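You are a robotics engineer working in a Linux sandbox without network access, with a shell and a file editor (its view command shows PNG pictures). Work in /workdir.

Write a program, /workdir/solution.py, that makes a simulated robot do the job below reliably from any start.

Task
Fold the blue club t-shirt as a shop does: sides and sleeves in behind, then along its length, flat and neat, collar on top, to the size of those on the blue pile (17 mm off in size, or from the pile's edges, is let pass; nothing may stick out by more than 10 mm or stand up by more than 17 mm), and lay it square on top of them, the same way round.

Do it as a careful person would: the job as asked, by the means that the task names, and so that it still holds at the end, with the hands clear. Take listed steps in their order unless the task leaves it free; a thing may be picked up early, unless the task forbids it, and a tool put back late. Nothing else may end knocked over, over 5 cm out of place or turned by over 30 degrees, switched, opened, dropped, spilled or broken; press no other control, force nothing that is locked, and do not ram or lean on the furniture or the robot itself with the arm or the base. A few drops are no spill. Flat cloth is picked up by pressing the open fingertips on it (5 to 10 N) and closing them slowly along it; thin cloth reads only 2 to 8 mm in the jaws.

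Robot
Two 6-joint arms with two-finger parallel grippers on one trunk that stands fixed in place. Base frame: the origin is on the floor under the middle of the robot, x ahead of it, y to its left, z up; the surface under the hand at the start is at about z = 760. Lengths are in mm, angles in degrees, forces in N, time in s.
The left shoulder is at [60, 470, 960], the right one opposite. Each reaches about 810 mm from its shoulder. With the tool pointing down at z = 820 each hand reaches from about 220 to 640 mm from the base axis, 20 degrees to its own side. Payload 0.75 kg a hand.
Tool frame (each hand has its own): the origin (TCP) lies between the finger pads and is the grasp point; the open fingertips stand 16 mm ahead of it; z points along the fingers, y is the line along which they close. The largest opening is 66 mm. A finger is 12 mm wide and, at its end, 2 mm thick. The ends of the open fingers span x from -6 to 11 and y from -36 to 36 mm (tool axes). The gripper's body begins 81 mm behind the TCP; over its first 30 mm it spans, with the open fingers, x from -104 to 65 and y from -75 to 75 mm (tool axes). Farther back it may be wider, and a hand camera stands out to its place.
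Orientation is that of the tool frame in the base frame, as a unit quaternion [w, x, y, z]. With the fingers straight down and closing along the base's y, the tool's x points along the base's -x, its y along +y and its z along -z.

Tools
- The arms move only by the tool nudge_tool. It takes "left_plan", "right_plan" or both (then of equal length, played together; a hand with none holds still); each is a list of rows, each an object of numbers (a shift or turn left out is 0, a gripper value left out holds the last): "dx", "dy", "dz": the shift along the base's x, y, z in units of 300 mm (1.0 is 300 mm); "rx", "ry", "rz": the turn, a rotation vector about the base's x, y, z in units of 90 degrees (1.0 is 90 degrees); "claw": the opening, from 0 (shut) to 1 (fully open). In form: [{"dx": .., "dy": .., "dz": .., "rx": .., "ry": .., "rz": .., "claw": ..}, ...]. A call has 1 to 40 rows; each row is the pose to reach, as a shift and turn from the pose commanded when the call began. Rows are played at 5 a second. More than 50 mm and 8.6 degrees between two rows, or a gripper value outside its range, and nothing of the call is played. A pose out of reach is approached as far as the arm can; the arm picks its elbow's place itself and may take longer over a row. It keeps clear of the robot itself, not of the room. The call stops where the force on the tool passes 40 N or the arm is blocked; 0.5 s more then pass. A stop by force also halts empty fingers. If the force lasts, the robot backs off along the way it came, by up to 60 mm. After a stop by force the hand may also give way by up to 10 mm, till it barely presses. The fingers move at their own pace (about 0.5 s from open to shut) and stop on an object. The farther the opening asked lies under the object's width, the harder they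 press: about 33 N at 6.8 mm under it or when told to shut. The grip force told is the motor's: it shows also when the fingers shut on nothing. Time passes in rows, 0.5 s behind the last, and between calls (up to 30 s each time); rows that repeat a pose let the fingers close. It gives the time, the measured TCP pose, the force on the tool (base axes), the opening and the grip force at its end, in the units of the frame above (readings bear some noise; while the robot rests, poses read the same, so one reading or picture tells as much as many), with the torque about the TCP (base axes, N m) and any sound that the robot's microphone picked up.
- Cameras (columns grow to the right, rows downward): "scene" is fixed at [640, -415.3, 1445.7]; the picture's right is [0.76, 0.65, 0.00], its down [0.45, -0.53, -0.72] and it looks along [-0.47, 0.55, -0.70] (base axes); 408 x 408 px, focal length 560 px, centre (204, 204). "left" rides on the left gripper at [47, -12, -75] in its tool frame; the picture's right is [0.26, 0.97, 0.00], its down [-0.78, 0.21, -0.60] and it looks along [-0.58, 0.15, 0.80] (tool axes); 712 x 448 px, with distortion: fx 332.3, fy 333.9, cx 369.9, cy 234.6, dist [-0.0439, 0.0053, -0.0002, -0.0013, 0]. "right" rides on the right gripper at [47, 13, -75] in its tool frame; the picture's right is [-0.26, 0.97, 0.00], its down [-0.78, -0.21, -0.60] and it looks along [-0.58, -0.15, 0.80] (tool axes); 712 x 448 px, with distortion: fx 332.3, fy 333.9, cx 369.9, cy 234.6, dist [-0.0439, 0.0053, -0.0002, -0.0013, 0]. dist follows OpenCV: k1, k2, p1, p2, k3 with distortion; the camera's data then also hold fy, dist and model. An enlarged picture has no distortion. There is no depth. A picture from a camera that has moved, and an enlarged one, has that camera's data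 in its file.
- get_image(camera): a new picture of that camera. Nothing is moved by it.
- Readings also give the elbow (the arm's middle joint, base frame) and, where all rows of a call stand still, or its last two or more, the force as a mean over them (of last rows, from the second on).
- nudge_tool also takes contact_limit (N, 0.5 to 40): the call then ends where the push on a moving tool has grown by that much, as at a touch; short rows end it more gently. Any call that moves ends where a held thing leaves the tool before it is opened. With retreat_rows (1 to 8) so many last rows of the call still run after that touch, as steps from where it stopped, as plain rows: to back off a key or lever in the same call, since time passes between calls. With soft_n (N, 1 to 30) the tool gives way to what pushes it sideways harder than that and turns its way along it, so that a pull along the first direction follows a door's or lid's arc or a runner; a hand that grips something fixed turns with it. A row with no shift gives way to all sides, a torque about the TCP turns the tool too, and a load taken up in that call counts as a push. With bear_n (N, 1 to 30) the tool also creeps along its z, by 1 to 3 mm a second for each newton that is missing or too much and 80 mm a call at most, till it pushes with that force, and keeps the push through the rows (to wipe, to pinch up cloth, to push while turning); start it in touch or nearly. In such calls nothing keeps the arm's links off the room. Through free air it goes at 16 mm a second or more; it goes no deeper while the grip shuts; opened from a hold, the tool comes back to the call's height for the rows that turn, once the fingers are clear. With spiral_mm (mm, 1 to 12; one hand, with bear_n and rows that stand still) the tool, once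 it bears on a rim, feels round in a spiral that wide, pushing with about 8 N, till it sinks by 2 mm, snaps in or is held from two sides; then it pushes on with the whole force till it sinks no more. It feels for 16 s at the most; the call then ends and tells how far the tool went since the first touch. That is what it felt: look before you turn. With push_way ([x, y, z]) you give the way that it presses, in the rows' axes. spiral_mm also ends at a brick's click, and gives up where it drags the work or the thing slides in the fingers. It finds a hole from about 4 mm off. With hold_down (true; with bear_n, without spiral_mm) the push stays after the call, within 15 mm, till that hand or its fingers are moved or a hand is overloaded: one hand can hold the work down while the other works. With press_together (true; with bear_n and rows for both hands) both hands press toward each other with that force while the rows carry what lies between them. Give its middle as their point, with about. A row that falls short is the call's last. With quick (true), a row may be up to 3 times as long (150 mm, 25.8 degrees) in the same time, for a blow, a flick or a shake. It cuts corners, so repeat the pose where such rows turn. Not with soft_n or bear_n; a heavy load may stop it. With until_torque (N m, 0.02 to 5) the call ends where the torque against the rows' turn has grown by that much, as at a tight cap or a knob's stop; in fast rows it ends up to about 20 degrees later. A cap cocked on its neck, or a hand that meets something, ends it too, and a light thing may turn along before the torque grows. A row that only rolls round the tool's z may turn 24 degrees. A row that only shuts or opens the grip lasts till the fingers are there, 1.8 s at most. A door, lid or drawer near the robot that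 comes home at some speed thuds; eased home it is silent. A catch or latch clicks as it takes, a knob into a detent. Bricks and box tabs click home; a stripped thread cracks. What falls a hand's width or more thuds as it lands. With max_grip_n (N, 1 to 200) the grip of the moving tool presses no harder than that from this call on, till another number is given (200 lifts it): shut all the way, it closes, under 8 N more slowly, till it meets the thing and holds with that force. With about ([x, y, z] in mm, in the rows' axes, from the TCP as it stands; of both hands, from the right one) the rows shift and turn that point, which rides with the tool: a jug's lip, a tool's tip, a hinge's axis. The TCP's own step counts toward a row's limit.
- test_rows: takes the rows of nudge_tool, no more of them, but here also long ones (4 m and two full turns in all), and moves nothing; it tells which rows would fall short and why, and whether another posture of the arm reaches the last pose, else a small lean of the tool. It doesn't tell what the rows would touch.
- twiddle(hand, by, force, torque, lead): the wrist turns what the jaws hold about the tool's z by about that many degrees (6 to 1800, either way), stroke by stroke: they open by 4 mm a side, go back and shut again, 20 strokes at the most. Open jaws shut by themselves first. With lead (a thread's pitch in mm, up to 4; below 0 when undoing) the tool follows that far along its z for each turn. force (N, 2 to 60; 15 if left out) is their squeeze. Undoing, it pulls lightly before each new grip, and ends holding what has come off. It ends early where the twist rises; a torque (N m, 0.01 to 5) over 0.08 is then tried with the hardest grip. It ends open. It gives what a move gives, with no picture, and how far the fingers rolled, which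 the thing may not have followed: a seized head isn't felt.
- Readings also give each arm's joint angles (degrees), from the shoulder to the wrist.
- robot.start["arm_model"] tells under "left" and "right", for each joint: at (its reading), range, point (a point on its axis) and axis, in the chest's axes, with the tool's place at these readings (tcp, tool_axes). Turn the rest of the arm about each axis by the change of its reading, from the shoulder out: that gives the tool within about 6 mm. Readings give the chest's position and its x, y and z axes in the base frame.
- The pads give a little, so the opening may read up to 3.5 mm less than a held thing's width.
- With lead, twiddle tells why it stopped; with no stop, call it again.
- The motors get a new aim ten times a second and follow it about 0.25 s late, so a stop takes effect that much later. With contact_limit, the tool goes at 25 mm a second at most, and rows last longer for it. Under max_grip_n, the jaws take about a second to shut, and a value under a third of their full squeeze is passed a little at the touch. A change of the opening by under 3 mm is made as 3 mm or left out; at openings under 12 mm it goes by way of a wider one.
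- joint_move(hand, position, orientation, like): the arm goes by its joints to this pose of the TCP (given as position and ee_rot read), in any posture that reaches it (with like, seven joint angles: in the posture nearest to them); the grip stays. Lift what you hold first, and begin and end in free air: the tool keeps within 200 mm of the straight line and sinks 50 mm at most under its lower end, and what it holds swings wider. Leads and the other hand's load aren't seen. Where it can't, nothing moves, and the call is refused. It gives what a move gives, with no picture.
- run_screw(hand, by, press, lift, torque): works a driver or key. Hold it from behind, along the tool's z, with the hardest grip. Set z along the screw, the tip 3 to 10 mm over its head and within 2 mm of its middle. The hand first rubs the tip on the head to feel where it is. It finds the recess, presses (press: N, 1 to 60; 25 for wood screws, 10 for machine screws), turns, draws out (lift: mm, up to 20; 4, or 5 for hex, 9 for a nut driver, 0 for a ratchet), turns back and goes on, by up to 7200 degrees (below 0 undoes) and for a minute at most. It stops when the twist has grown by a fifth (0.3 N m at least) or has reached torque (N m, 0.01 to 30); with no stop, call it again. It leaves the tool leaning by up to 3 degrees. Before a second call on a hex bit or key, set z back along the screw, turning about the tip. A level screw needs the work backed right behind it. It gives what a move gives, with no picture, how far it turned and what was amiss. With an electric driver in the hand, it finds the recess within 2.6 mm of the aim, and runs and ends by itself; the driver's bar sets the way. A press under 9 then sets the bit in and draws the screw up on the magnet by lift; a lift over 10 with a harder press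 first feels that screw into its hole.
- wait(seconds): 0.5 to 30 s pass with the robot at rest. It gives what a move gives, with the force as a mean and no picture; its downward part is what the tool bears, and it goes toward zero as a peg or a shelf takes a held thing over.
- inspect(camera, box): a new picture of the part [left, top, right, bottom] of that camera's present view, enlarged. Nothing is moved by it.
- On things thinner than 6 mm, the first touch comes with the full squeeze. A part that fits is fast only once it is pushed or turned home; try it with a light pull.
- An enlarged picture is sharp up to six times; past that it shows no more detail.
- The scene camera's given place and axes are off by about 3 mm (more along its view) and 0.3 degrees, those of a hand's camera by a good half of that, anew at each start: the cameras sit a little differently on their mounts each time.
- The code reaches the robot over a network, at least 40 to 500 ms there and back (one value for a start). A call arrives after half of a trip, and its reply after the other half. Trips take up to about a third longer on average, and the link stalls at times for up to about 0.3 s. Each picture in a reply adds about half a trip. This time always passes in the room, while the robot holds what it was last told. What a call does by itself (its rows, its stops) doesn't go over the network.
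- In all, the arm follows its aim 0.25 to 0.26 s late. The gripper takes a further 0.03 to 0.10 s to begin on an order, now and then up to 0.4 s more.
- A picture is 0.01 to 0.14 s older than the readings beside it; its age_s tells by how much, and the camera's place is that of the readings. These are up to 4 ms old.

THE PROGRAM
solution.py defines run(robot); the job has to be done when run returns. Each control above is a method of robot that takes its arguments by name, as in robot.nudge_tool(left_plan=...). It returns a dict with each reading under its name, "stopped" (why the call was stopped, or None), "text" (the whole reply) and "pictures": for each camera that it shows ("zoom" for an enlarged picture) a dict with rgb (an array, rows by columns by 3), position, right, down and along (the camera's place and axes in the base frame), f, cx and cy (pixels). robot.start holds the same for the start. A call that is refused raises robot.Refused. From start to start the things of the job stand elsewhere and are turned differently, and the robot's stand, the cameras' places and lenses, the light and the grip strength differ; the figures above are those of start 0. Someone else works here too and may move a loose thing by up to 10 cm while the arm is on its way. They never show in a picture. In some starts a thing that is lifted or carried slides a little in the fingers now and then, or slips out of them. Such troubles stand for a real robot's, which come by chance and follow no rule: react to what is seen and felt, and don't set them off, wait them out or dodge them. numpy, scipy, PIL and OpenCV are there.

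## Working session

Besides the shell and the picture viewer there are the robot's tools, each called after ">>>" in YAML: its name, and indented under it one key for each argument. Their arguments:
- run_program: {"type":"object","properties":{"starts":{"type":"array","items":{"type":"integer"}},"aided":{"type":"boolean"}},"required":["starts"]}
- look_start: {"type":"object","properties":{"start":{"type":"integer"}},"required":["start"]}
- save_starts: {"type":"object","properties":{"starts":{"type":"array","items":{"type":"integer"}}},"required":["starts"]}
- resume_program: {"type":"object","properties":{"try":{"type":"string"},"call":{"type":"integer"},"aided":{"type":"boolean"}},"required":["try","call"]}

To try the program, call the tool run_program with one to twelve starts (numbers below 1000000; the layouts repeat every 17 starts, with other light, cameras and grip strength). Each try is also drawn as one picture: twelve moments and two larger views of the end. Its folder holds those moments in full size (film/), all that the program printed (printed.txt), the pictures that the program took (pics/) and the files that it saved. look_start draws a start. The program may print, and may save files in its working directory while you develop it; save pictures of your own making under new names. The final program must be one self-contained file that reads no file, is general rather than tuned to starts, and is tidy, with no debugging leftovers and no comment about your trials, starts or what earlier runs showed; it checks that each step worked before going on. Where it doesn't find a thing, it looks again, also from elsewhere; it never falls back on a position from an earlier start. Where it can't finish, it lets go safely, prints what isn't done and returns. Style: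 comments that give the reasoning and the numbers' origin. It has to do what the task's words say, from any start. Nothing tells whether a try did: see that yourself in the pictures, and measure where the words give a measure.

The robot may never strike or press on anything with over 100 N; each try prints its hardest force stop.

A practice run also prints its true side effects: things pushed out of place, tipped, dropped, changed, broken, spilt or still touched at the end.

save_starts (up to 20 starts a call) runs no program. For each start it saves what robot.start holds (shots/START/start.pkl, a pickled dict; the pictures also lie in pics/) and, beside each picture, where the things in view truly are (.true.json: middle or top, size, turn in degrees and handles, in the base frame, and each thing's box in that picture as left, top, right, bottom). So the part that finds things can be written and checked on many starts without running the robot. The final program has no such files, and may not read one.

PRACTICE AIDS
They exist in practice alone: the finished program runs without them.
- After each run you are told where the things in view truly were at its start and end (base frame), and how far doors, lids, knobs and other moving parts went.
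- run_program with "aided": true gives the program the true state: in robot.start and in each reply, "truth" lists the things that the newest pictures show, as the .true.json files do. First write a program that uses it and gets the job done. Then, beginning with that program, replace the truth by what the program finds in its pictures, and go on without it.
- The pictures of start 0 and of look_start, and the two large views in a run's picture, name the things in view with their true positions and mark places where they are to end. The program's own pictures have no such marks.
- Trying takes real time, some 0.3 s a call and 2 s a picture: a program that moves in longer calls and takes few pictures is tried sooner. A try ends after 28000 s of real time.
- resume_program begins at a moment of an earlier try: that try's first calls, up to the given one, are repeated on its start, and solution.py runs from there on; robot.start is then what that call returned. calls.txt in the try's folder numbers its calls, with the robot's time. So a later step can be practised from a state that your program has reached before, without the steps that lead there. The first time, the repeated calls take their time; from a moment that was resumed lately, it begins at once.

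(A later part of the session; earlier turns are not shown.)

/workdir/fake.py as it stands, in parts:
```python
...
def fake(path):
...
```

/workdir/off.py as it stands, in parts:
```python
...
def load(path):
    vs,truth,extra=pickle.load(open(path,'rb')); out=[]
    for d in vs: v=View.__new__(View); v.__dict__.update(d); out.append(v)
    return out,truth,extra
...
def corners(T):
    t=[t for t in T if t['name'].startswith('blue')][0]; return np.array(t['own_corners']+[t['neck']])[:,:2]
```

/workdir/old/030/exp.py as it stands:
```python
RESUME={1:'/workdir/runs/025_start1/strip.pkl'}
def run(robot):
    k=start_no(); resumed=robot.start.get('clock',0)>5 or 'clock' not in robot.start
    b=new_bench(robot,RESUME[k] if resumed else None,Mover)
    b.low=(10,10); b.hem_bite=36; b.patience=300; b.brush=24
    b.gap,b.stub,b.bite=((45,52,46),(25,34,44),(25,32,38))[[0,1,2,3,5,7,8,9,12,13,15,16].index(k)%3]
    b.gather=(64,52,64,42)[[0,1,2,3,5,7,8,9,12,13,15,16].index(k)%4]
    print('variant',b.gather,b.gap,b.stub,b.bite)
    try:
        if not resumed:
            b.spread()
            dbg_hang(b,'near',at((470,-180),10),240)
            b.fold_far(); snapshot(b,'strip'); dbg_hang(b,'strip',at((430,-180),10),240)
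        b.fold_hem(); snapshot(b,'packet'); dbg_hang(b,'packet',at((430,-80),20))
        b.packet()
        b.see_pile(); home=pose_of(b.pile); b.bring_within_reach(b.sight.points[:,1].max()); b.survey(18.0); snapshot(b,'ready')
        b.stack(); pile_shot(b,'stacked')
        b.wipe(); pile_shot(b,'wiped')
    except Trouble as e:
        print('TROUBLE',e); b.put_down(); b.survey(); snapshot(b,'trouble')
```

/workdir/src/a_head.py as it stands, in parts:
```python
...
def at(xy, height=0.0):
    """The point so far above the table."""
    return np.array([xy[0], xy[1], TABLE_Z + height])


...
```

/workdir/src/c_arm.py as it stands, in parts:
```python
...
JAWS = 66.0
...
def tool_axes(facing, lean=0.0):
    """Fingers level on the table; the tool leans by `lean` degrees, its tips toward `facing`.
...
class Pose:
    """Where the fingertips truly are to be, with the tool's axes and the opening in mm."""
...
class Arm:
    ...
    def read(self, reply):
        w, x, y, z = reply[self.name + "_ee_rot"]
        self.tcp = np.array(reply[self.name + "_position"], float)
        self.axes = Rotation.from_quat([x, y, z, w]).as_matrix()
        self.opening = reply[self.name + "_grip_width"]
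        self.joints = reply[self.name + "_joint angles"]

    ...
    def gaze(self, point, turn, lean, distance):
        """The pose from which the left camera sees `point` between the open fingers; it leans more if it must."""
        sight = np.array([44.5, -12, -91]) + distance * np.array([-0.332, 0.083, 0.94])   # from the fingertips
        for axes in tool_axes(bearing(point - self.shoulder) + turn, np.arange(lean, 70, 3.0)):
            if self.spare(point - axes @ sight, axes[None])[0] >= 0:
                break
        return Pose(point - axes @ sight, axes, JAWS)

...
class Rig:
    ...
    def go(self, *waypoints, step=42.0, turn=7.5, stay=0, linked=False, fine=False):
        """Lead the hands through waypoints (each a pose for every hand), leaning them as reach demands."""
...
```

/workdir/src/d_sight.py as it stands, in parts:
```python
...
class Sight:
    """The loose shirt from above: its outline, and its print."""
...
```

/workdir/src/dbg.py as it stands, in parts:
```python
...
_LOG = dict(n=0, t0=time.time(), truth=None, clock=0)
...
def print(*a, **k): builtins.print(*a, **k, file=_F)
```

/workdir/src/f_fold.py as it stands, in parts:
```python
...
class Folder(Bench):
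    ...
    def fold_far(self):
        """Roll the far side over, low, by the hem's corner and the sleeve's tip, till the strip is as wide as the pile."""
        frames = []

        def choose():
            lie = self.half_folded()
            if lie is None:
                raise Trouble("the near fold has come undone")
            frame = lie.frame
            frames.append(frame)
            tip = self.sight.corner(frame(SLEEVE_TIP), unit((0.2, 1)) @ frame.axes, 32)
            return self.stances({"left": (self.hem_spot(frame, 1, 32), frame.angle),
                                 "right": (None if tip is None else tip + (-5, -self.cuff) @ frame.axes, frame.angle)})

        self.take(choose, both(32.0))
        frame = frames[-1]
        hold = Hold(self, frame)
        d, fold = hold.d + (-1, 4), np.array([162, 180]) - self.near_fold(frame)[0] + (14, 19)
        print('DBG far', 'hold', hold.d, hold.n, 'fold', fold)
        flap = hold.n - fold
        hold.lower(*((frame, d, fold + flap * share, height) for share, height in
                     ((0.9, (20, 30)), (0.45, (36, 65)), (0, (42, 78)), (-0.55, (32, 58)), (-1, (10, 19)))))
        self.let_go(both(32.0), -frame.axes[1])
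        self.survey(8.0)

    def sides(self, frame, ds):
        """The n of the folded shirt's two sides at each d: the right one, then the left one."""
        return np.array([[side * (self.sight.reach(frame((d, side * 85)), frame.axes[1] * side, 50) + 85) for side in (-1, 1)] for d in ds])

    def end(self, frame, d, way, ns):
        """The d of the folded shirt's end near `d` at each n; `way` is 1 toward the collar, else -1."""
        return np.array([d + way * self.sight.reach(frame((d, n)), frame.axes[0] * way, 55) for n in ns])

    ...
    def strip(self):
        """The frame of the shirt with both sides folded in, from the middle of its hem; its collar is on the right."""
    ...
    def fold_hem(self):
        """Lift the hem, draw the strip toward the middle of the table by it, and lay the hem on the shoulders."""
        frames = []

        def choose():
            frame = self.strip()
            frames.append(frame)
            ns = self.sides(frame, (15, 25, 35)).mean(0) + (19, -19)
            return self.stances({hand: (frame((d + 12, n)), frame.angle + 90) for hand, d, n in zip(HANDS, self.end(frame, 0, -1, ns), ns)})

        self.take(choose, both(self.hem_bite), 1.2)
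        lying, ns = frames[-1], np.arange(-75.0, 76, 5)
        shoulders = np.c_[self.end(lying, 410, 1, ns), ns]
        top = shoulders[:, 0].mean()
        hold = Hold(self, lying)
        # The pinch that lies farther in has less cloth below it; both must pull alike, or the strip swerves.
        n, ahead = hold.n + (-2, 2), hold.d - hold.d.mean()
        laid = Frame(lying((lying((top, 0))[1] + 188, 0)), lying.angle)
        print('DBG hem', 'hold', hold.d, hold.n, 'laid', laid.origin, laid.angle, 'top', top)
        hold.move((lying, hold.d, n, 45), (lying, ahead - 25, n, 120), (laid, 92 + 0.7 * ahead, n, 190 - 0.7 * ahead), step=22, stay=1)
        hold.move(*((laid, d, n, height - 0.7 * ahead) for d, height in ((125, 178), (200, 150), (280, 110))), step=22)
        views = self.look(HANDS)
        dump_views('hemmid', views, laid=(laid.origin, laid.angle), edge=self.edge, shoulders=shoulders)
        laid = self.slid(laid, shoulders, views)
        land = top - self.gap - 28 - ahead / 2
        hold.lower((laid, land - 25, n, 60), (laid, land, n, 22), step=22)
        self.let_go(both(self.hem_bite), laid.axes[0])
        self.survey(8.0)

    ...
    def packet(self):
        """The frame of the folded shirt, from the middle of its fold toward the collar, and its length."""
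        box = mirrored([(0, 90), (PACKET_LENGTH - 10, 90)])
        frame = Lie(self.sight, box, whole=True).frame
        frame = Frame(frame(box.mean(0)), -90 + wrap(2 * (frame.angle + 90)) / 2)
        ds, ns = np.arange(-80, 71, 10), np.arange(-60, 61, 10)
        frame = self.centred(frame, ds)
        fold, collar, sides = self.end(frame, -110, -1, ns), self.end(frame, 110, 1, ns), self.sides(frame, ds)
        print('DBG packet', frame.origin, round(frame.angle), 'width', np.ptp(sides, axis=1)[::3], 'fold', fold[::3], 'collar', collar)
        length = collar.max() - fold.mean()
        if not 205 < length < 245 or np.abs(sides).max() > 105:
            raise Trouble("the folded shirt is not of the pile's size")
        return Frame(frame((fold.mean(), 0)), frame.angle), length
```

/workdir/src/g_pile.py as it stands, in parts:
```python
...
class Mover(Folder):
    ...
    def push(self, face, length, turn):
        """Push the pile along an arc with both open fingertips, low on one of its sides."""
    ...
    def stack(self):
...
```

```bash
cd /workdir && python3 - <<'E'
def sub(f,a,b,c=1):
    s=open(f).read(); assert a in s,(f,a); open(f,'w').write(s.replace(a,b) if c==0 else s.replace(a,b,c))
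f='src/f_fold.py'
sub(f,'''        lying, ns = frames[-1], np.arange(-75.0, 76, 5)
        shoulders = np.c_[self.end(lying, 410, 1, ns), ns]
        top = shoulders[:, 0].mean()
''','''        lying, ns, ds = frames[-1], np.arange(-75.0, 76, 5), np.arange(320.0, 385, 4)
        ends = self.end(lying, 410, 1, ns)
        shoulders, top = np.vstack([np.c_[ends, ns]] + [np.c_[ds, side] for side in self.sides(lying, ds).T]), ends.mean()
''')
sub(f,"+ (19, -19)","+ (14, -14)")
sub(f,"np.array([162, 180])","np.array([165, 180])")
sub(f,"if not 205 < length < 245 or","if not 200 < length < 255 or")
E
cat > t12.py <<'E'
exec(open('fake.py').read())
for k in (2,3,5,12,13,16):
    b=fake(f'runs/030_start{k}/strip.pkl'); b.sight=Sight(b.sight.views,b.pile,8); V,T,e=load(f'runs/030_start{k}/hemmid.views'); b.look=lambda h:V; b.fold_hem(); print(corners(T)[-1],corners(_LOG['truth'])[-1])
b=fake(f'runs/030_start13/packet.pkl'); b.look=lambda h:V[:1]
for t in (40,-40): p=b.rig.arms['left'].gaze(at(b.pile.origin,42),t,-15,420); b.rig.go({'left':p})
b.push(180,90,-16); b.push(270,200,10)
b.rig.go({'left':Pose(at(b.pile((0,250)),75),tool_axes(b.pile.angle-95,42),JAWS)})
b=fake(f'runs/030_start13/ready.pkl'); b.sight=Sight(b.sight.views,b.pile,8); b.stack()
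E
python3 t12.py 2>&1 | cut -c1-230 | grep -v "^   #[789]" | grep -v "^   #1[01]. t=[0-9.]* real=0 n=[0-9]*  l:.* r:"
```

```text
DBG strip [389.3   0.7] 269 widths [179.5 181.5 176.5 175.  172.  173.5 181. ] hem [  2.5   0.5  -4.5  -4.5 -12. ] collar [398.  405.5 412.5 423.  420.  417.  415.  415.  415.  417.5 423.5]
DBG pinch {'left': (array([-0.1,  0.2,  1.7]), 3, 179, 16), 'right': (array([-0.2, -0.2,  1.6]), 3, 4, 12)}
DBG hem hold [12.8  5.7] [-73.3  78.6] laid [391.3 226.8] 269.48414669648247 top 414.8709677419355
DBG slid [-25.5 -30. ] 3.9157474
DBG lowered {'left': (array([ 0. , -0.1,  0. ]), 3, 174, 24), 'right': (array([ 0. , -0.1,  0. ]), 3, 4, 0)}
[ 373. -164.] [ 413. -413.]
DBG strip [401.   6.] 272 widths [161.5 169.  173.5 176.5 175.  173.5 158.5] hem [-5.   1.5  2.5  0.  -0.5] collar [381.5 395.  404.5 415.5 411.  410.  412.  415.5 419.  425.5 412.5]
DBG pinch {'left': (array([-0.1,  0.1,  1.6]), 3, -178, 24), 'right': (array([-0.3, -0.3,  1.6]), 3, 7, 12)}
DBG hem hold [ 6.4 12.3] [-64.8  70.1] laid [395.  222.3] 271.5816749614168 top 410.5806451612903
DBG slid [-28.5 -30. ] 3.796349
DBG lowered {'left': (array([ 0.1, -0. ,  0. ]), 3, 177, 36), 'right': (array([-0., -0.,  0.]), 3, 7, 0)}
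[ 393. -161.] [ 438. -406.]
DBG strip [387.9  10.2] 270 widths [172.  178.  171.  169.  173.5 176.5 176.5] hem [-8.  -3.5 -3.  -1.   0. ] collar [402.  412.  423.5 427.5 421.5 417.  415.5 415.5 418.5 424.  416. ]
DBG pinch {'left': (array([-0.1,  0.2,  1.6]), 3, 180, 20), 'right': (array([-0.2, -0.2,  1.6]), 3, 0, 16)}
DBG hem hold [ 5.3 12.2] [-67.1  78.3] laid [389.6 230.5] 269.53928087101934 top 418.5
DBG slid [0. 9.] 1.7614968
DBG lowered {'left': (array([-0., -0., -0.]), 3, 165, 40), 'right': (array([ 0. , -0.1,  0. ]), 3, 0, 0)}
   #120 t=21.9 real=0 n=3  l:[311.5, -166.7, 887.0] w=34.0 F=0 r:[478.2, -175.1, 894.0] w=34.0 F=0 spare {'left': 0.4, 'right': 13.0} gap 92 l f164 l47 r f0 l0
   #121 t=26.4 real=0 n=19  l:[328.6, 193.2, 1196.1] w=66.0 F=0 r:[351.2, -439.4, 1210.1] w=66.0 F=0 spare {'left': 0.9, 'right': 2.9} gap 79 l f-59 l1 r f105 l11
[ 411. -187.] [ 405. -407.]
DBG strip [406.4   1.1] 270 widths [176.5 178.  176.5 175.  173.5 175.  173.5] hem [-5.   2.  -5.5 -5.5 -5.5] collar [396.5 402.5 407.  418.5 417.  414.  412.5 414.  417.  424.  417. ]
DBG pinch {'left': (array([-0.1,  0.2,  1.6]), 3, 180, 20), 'right': (array([-0.2, -0.2,  1.7]), 3, 5, 16)}
DBG hem hold [8.3 7.7] [-69.1  80.8] laid [407.3 225.4] 269.7767996440109 top 413.4032258064516
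DBG slid [-25.5 -15. ] 2.6842988
DBG lowered {'left': (array([ 0., -0., -0.]), 3, 175, 32), 'right': (array([-0.1,  0. ,  0. ]), 3, 5, 0)}
[ 402. -167.] [ 419. -416.]
DBG strip [437.4   8.3] 273 widths [160.  167.5 170.5 172.5 172.5 169.  167.5] hem [-10.5   0.5   0.5 -16.   -8.5] collar [400.5 411.  418.  420.5 416.5 416.  416.5 417.5 421.  429.5 414. ]
DBG pinch {'left': (array([-0.2,  0.2,  1.7]), 3, -172, 36), 'right': (array([-0.2, -0.2,  1.7]), 3, 8, 24)}
DBG hem hold [2.8 5.7] [-65.2  68.3] laid [426.1 228.6] 272.93638613036336 top 417.43548387096774
DBG slid [0. 6.] 2.281788
DBG lowered {'left': (array([ 0.,  0., -0.]), 3, -172, 0), 'right': (array([ 0.1, -0. ,  0. ]), 3, 8, 0)}
[ 461. -183.] [ 466. -401.]
DBG strip [400.1  12.9] 270 widths [185.5 185.5 184.  173.5 170.5 170.5 166. ] hem [14.   3.   0.5 -2.5 -4. ] collar [390.  408.  421.5 435.  426.  423.  418.5 418.5 418.5 423.  423. ]
   #120 t=5.6 real=0 n=2  l:[319.7, -4.1, 801.7] w=34.0 F=0 r:[480.4, 6.2, 803.4] w=34.0 F=0 spare {'left': 15.9, 'right': 0.8} gap 14 l f-179 l20 r f5 l19
   #121 t=6.699999999999999 real=0 n=2  l:[319.8, -4.2, 795.7] w=34.0 F=0 r:[480.5, 6.3, 797.4] w=34.0 F=0 spare {'left': 16.1, 'right': 1.0} gap 14 l f-179 l19 r f5 l19
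   #122 t=7.799999999999999 real=0 n=2  l:[319.8, -4.3, 775.9] w=34.0 F=0 r:[480.4, 6.2, 777.6] w=34.0 F=0 spare {'left': 15.2, 'right': 0.4} gap 13 l f-179 l19 r f5 l19
   #123 t=8.7 real=0 n=1  l:[319.8, -4.3, 775.9] w=3 F=0 r:[480.4, 6.2, 777.6] w=3 F=0 spare {'left': 15.2, 'right': 0.4} gap 13 l f-179 l19 r f5 l19
DBG pinch {'left': (array([-0.1,  0.2,  1.6]), 3, -180, 20), 'right': (array([-0.3, -0.3,  1.7]), 3, 5, 20)}
DBG hem hold [16.8  6.8] [-72.6  83.2] laid [399.9 231.8] 270.0406564122144 top 419.758064516129
   #124 t=12.2 real=0 n=14  l:[316.6, 135.9, 960.1] w=3 F=0 r:[480.2, 132.7, 964.6] w=3 F=0 spare {'left': 11.6, 'right': 0.4} gap 14 l f-179 l24 r f18 l51
   #125 t=15.1 real=0 n=11  l:[322.9, -48.1, 882.5] w=3 F=0 r:[486.6, -49.1, 889.6] w=3 F=0 spare {'left': 0.7, 'right': 0.3} gap 15 l f-179 l0 r f5 l5
DBG slid [-12. -30.] 2.9960768
   #126 t=17.6 real=0 n=9  l:[285.1, -123.8, 794.2] w=3 F=0 r:[457.9, -130.2, 798.0] w=3 F=0 spare {'left': 0.6, 'right': 2.7} gap 24 l f170 l31 r f5 l0
DBG lowered {'left': (array([ 0., -0., -0.]), 3, 170, 32), 'right': (array([0., 0., 0.]), 3, 5, 0)}
   #127 t=18.5 real=0 n=1  l:[285.1, -123.8, 794.2] w=13.0 F=0 r:[457.9, -130.2, 798.0] w=13.0 F=0 spare {'left': 1.2, 'right': 13.9} gap 79 l f170 l32 r f5 l0
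   #128 t=20.2 real=0 n=5  l:[284.4, -157.8, 799.1] w=34.0 F=0 r:[457.9, -166.2, 804.0] w=34.0 F=0 spare {'left': 0.1, 'right': 14.6} gap 79 l f169 l37 r f5 l0
   #129 t=21.5 real=0 n=3  l:[284.3, -157.4, 888.8] w=34.0 F=0 r:[457.9, -166.2, 894.0] w=34.0 F=0 spare {'left': 0.1, 'right': 15.2} gap 81 l f169 l39 r f5 l0
   #130 t=25.8 real=0 n=18  l:[371.1, 193.8, 1196.1] w=66.0 F=0 r:[394.4, -439.4, 1210.1] w=66.0 F=0 spare {'left': 0.7, 'right': 1.8} gap 72 l f-59 l4 r f105 l12
[ 390. -178.] [ 425. -409.]
   #100 t=6.2 real=0 n=11  l:[511.5, 415.2, 1121.8] w=66.0 F=0 spare {'left': 1.2} gap 999 l f-52 l0
   #101 t=9.7 real=0 n=14  l:[720.4, 426.4, 793.7] w=66.0 F=0 spare {'left': 0.4} gap 999 l f24 l21
   #102 t=10.799999999999999 real=0 n=2  l:[716.3, 424.2, 778.9] w=66.0 F=0 spare {'left': 0.6} gap 999 l f24 l19
   #103 t=12.899999999999999 real=0 n=7  l:[665.6, 384.0, 779.1] w=66.0 F=0 spare {'left': 0.2} gap 999 l f19 l6
   #104 t=14.799999999999999 real=0 n=6  l:[620.4, 349.7, 779.0] w=66.0 F=0 spare {'left': 0.1} gap 999 l f10 l0
   #105 t=16.299999999999997 real=0 n=4  l:[652.6, 356.6, 896.2] w=66.0 F=0 spare {'left': 0.2} gap 999 l f10 l7
DBG pushed 180 90 -16 [500.9 327.5  10.5]
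   #106 t=19.999999999999996 real=0 n=15  l:[476.6, 458.6, 794.2] w=66.0 F=0 spare {'left': 3.9} gap 999 l f-79 l10
   #107 t=21.099999999999998 real=0 n=2  l:[477.8, 453.8, 779.3] w=66.0 F=0 spare {'left': 26.1} gap 999 l f-80 l9
   #108 t=23.599999999999998 real=0 n=9  l:[489.6, 369.8, 779.2] w=66.0 F=0 spare {'left': 23.4} gap 999 l f-76 l10
   #109 t=25.9 real=0 n=8  l:[502.5, 298.0, 779.2] w=66.0 F=0 spare {'left': 23.5} gap 999 l f-73 l9
   #110 t=28.2 real=0 n=8  l:[520.1, 226.9, 779.2] w=66.0 F=0 spare {'left': 19.7} gap 999 l f-69 l9
   #111 t=29.7 real=0 n=4  l:[507.8, 259.7, 896.2] w=66.0 F=0 spare {'left': 21.0} gap 999 l f-69 l10
DBG pushed 270 200 10 [554.5 134.8  20.5]
   #112 t=31.4 real=0 n=5  l:[464.4, 377.5, 848.6] w=66.0 F=0 spare {'left': 27.1} gap 999 l f-74 l41
DBG packet [440.6 -57.2] -88 width [179.5 179.5 183.  184.  185.5 172. ] fold [-105.5 -108.  -105.5 -107.5 -106. ] collar [126.  133.5 138.5 139.  133.  127.5 126.5 125.5 126.  126.  128.  131.5 137.5]
   #123 t=3.7 real=0 n=15  l:[377.0, -159.6, 847.6] w=66.0 F=0 r:[516.0, -169.0, 851.0] w=66.0 F=0 spare {'left': 2.1, 'right': 1.2} gap 37 l f-37 l47 r f2 l0
   #124 t=4.800000000000001 real=0 n=2  l:[377.0, -159.6, 797.6] w=46.0 F=0 r:[516.0, -169.0, 801.0] w=46.0 F=0 spare {'left': 3.7, 'right': 8.7} gap 37 l f-37 l48 r f2 l0
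   #125 t=5.9 real=0 n=2  l:[376.9, -159.5, 791.6] w=46.0 F=0 r:[516.0, -169.1, 795.0] w=46.0 F=0 spare {'left': 3.5, 'right': 9.0} gap 37 l f-37 l47 r f2 l0
   #126 t=7.0 real=0 n=2  l:[376.9, -159.5, 771.9] w=46.0 F=0 r:[516.2, -168.8, 775.1] w=46.0 F=0 spare {'left': 1.5, 'right': 8.2} gap 38 l f-37 l47 r f2 l1
   #127 t=7.9 real=0 n=1  l:[376.9, -159.5, 771.9] w=3 F=0 r:[516.2, -168.8, 775.1] w=3 F=0 spare {'left': 1.5, 'right': 8.2} gap 39 l f-37 l47 r f2 l1
DBG pinch {'left': (array([-0.1,  0.3, -0.8]), 3, -38, 48), 'right': (array([-0.2, -0. , -0.8]), 3, 2, 0)}
DBG flip hold [212.5 221.6] [-60.3  67.8] length 245.6153846153846 free [193.5 202.6]
   #128 t=12.600000000000001 real=0 n=20  l:[364.0, 16.6, 1032.2] w=3 F=0 r:[503.1, 15.2, 1043.6] w=3 F=0 spare {'left': 3.4, 'right': 0.1} gap 14 l f-29 l50 r f8 l35
   #129 t=17.5 real=0 n=21  l:[381.4, 262.1, 1026.5] w=3 F=0 r:[346.1, 125.3, 1031.5] w=3 F=0 spare {'left': 24.5, 'right': 0.2} gap 14 l f-145 l0 r f-79 l36
   #130 t=22.0 real=0 n=19  l:[568.3, 211.9, 838.8] w=3 F=0 r:[538.4, 73.3, 833.9] w=3 F=0 spare {'left': 3.7, 'right': 0.1} gap 24 l f-145 l0 r f-97 l41
DBG lowered {'left': (array([-0., -0., -0.]), 3, -145, 0), 'right': (array([ 0., -0., -0.]), 3, -89, 0)}
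   #131 t=22.9 real=0 n=1  l:[568.3, 211.9, 838.8] w=13.0 F=0 r:[538.4, 73.3, 833.9] w=13.0 F=0 spare {'left': 3.7, 'right': 0.1} gap 24 l f-145 l0 r f-97 l40
   #132 t=24.599999999999998 real=0 n=5  l:[607.1, 201.9, 844.5] w=46.0 F=0 r:[578.0, 61.4, 838.2] w=46.0 F=0 spare {'left': 0.4, 'right': 0.2} gap 24 l f-145 l7 r f-100 l48
   #133 t=25.9 real=0 n=3  l:[605.9, 202.5, 934.1] w=46.0 F=0 r:[577.7, 61.1, 927.5] w=46.0 F=0 spare {'left': 0.6, 'right': 0.5} gap 40 l f-145 l11 r f-102 l51
```

```bash
cd /workdir && ls && wc -l src/* exp.py xlib.py && cat mk.sh && cat exp.py
```

```text
crop.py
exp.py
fake.py
lib0.py
mk.sh
mont.py
o0.py
off.py
old
old_c_arm.py
old_c_arm2.py
old_xlib.py
pics
probe.py
runs
seq.py
shots
solution.py
src
st.sh
start0
t1.py
t10.py
t11.py
t12.py
t13.py
t14.py
t15.py
t16.py
t17.py
t2.py
t3.py
t4.py
t5.py
t6.py
t7.py
t8.py
t9.py
t_lag.py
t_map.py
t_reach.py
t_survey.py
v
xlib.py
   62 src/a_head.py
  241 src/b_view.py
  374 src/c_arm.py
  243 src/d_sight.py
   67 src/dbg.py
  166 src/e_cloth.py
  266 src/f_fold.py
  134 src/g_pile.py
   18 exp.py
   66 xlib.py
 1637 total
#!/bin/bash
# builds the practice program: library + debugging aids + experiment
cd /workdir; cat src/[a-z]_*.py src/dbg.py xlib.py ${1:-exp.py} > solution.py; python3 -c "import ast;ast.parse(open('/workdir/solution.py').read())"; date
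RESUME={}
STARTS=[0,1,2,3,5,7,8,9,12,13,15,16]
def run(robot):
    k=start_no(); resumed=robot.start.get('clock',0)>5 or 'clock' not in robot.start
    b=new_bench(robot,RESUME[k] if resumed else None,Mover); i=STARTS.index(k)
    b.hem_bite=34; b.patience=290; b.gather=60; b.cuff=8; b.gap=20; b.bite=46; b.inset=20
    b.sweep=(None,25)[i%2]
    print('variant',b.sweep)
    try:
        b.spread()
        b.fold_far(); snapshot(b,'strip')
        b.fold_hem(); snapshot(b,'packet')
        b.packet()
        b.see_pile(); home=pose_of(b.pile); b.bring_within_reach(b.sight.points[:,1].max()); b.survey(8.0); snapshot(b,'ready')
        b.stack(); pile_shot(b,'stacked')
        if _LOG['clock']<400: b.bring_home(home); pile_shot(b,'home',False)
    except Trouble as e:
        print('TROUBLE',e); b.put_down(); b.survey(); snapshot(b,'trouble')
```

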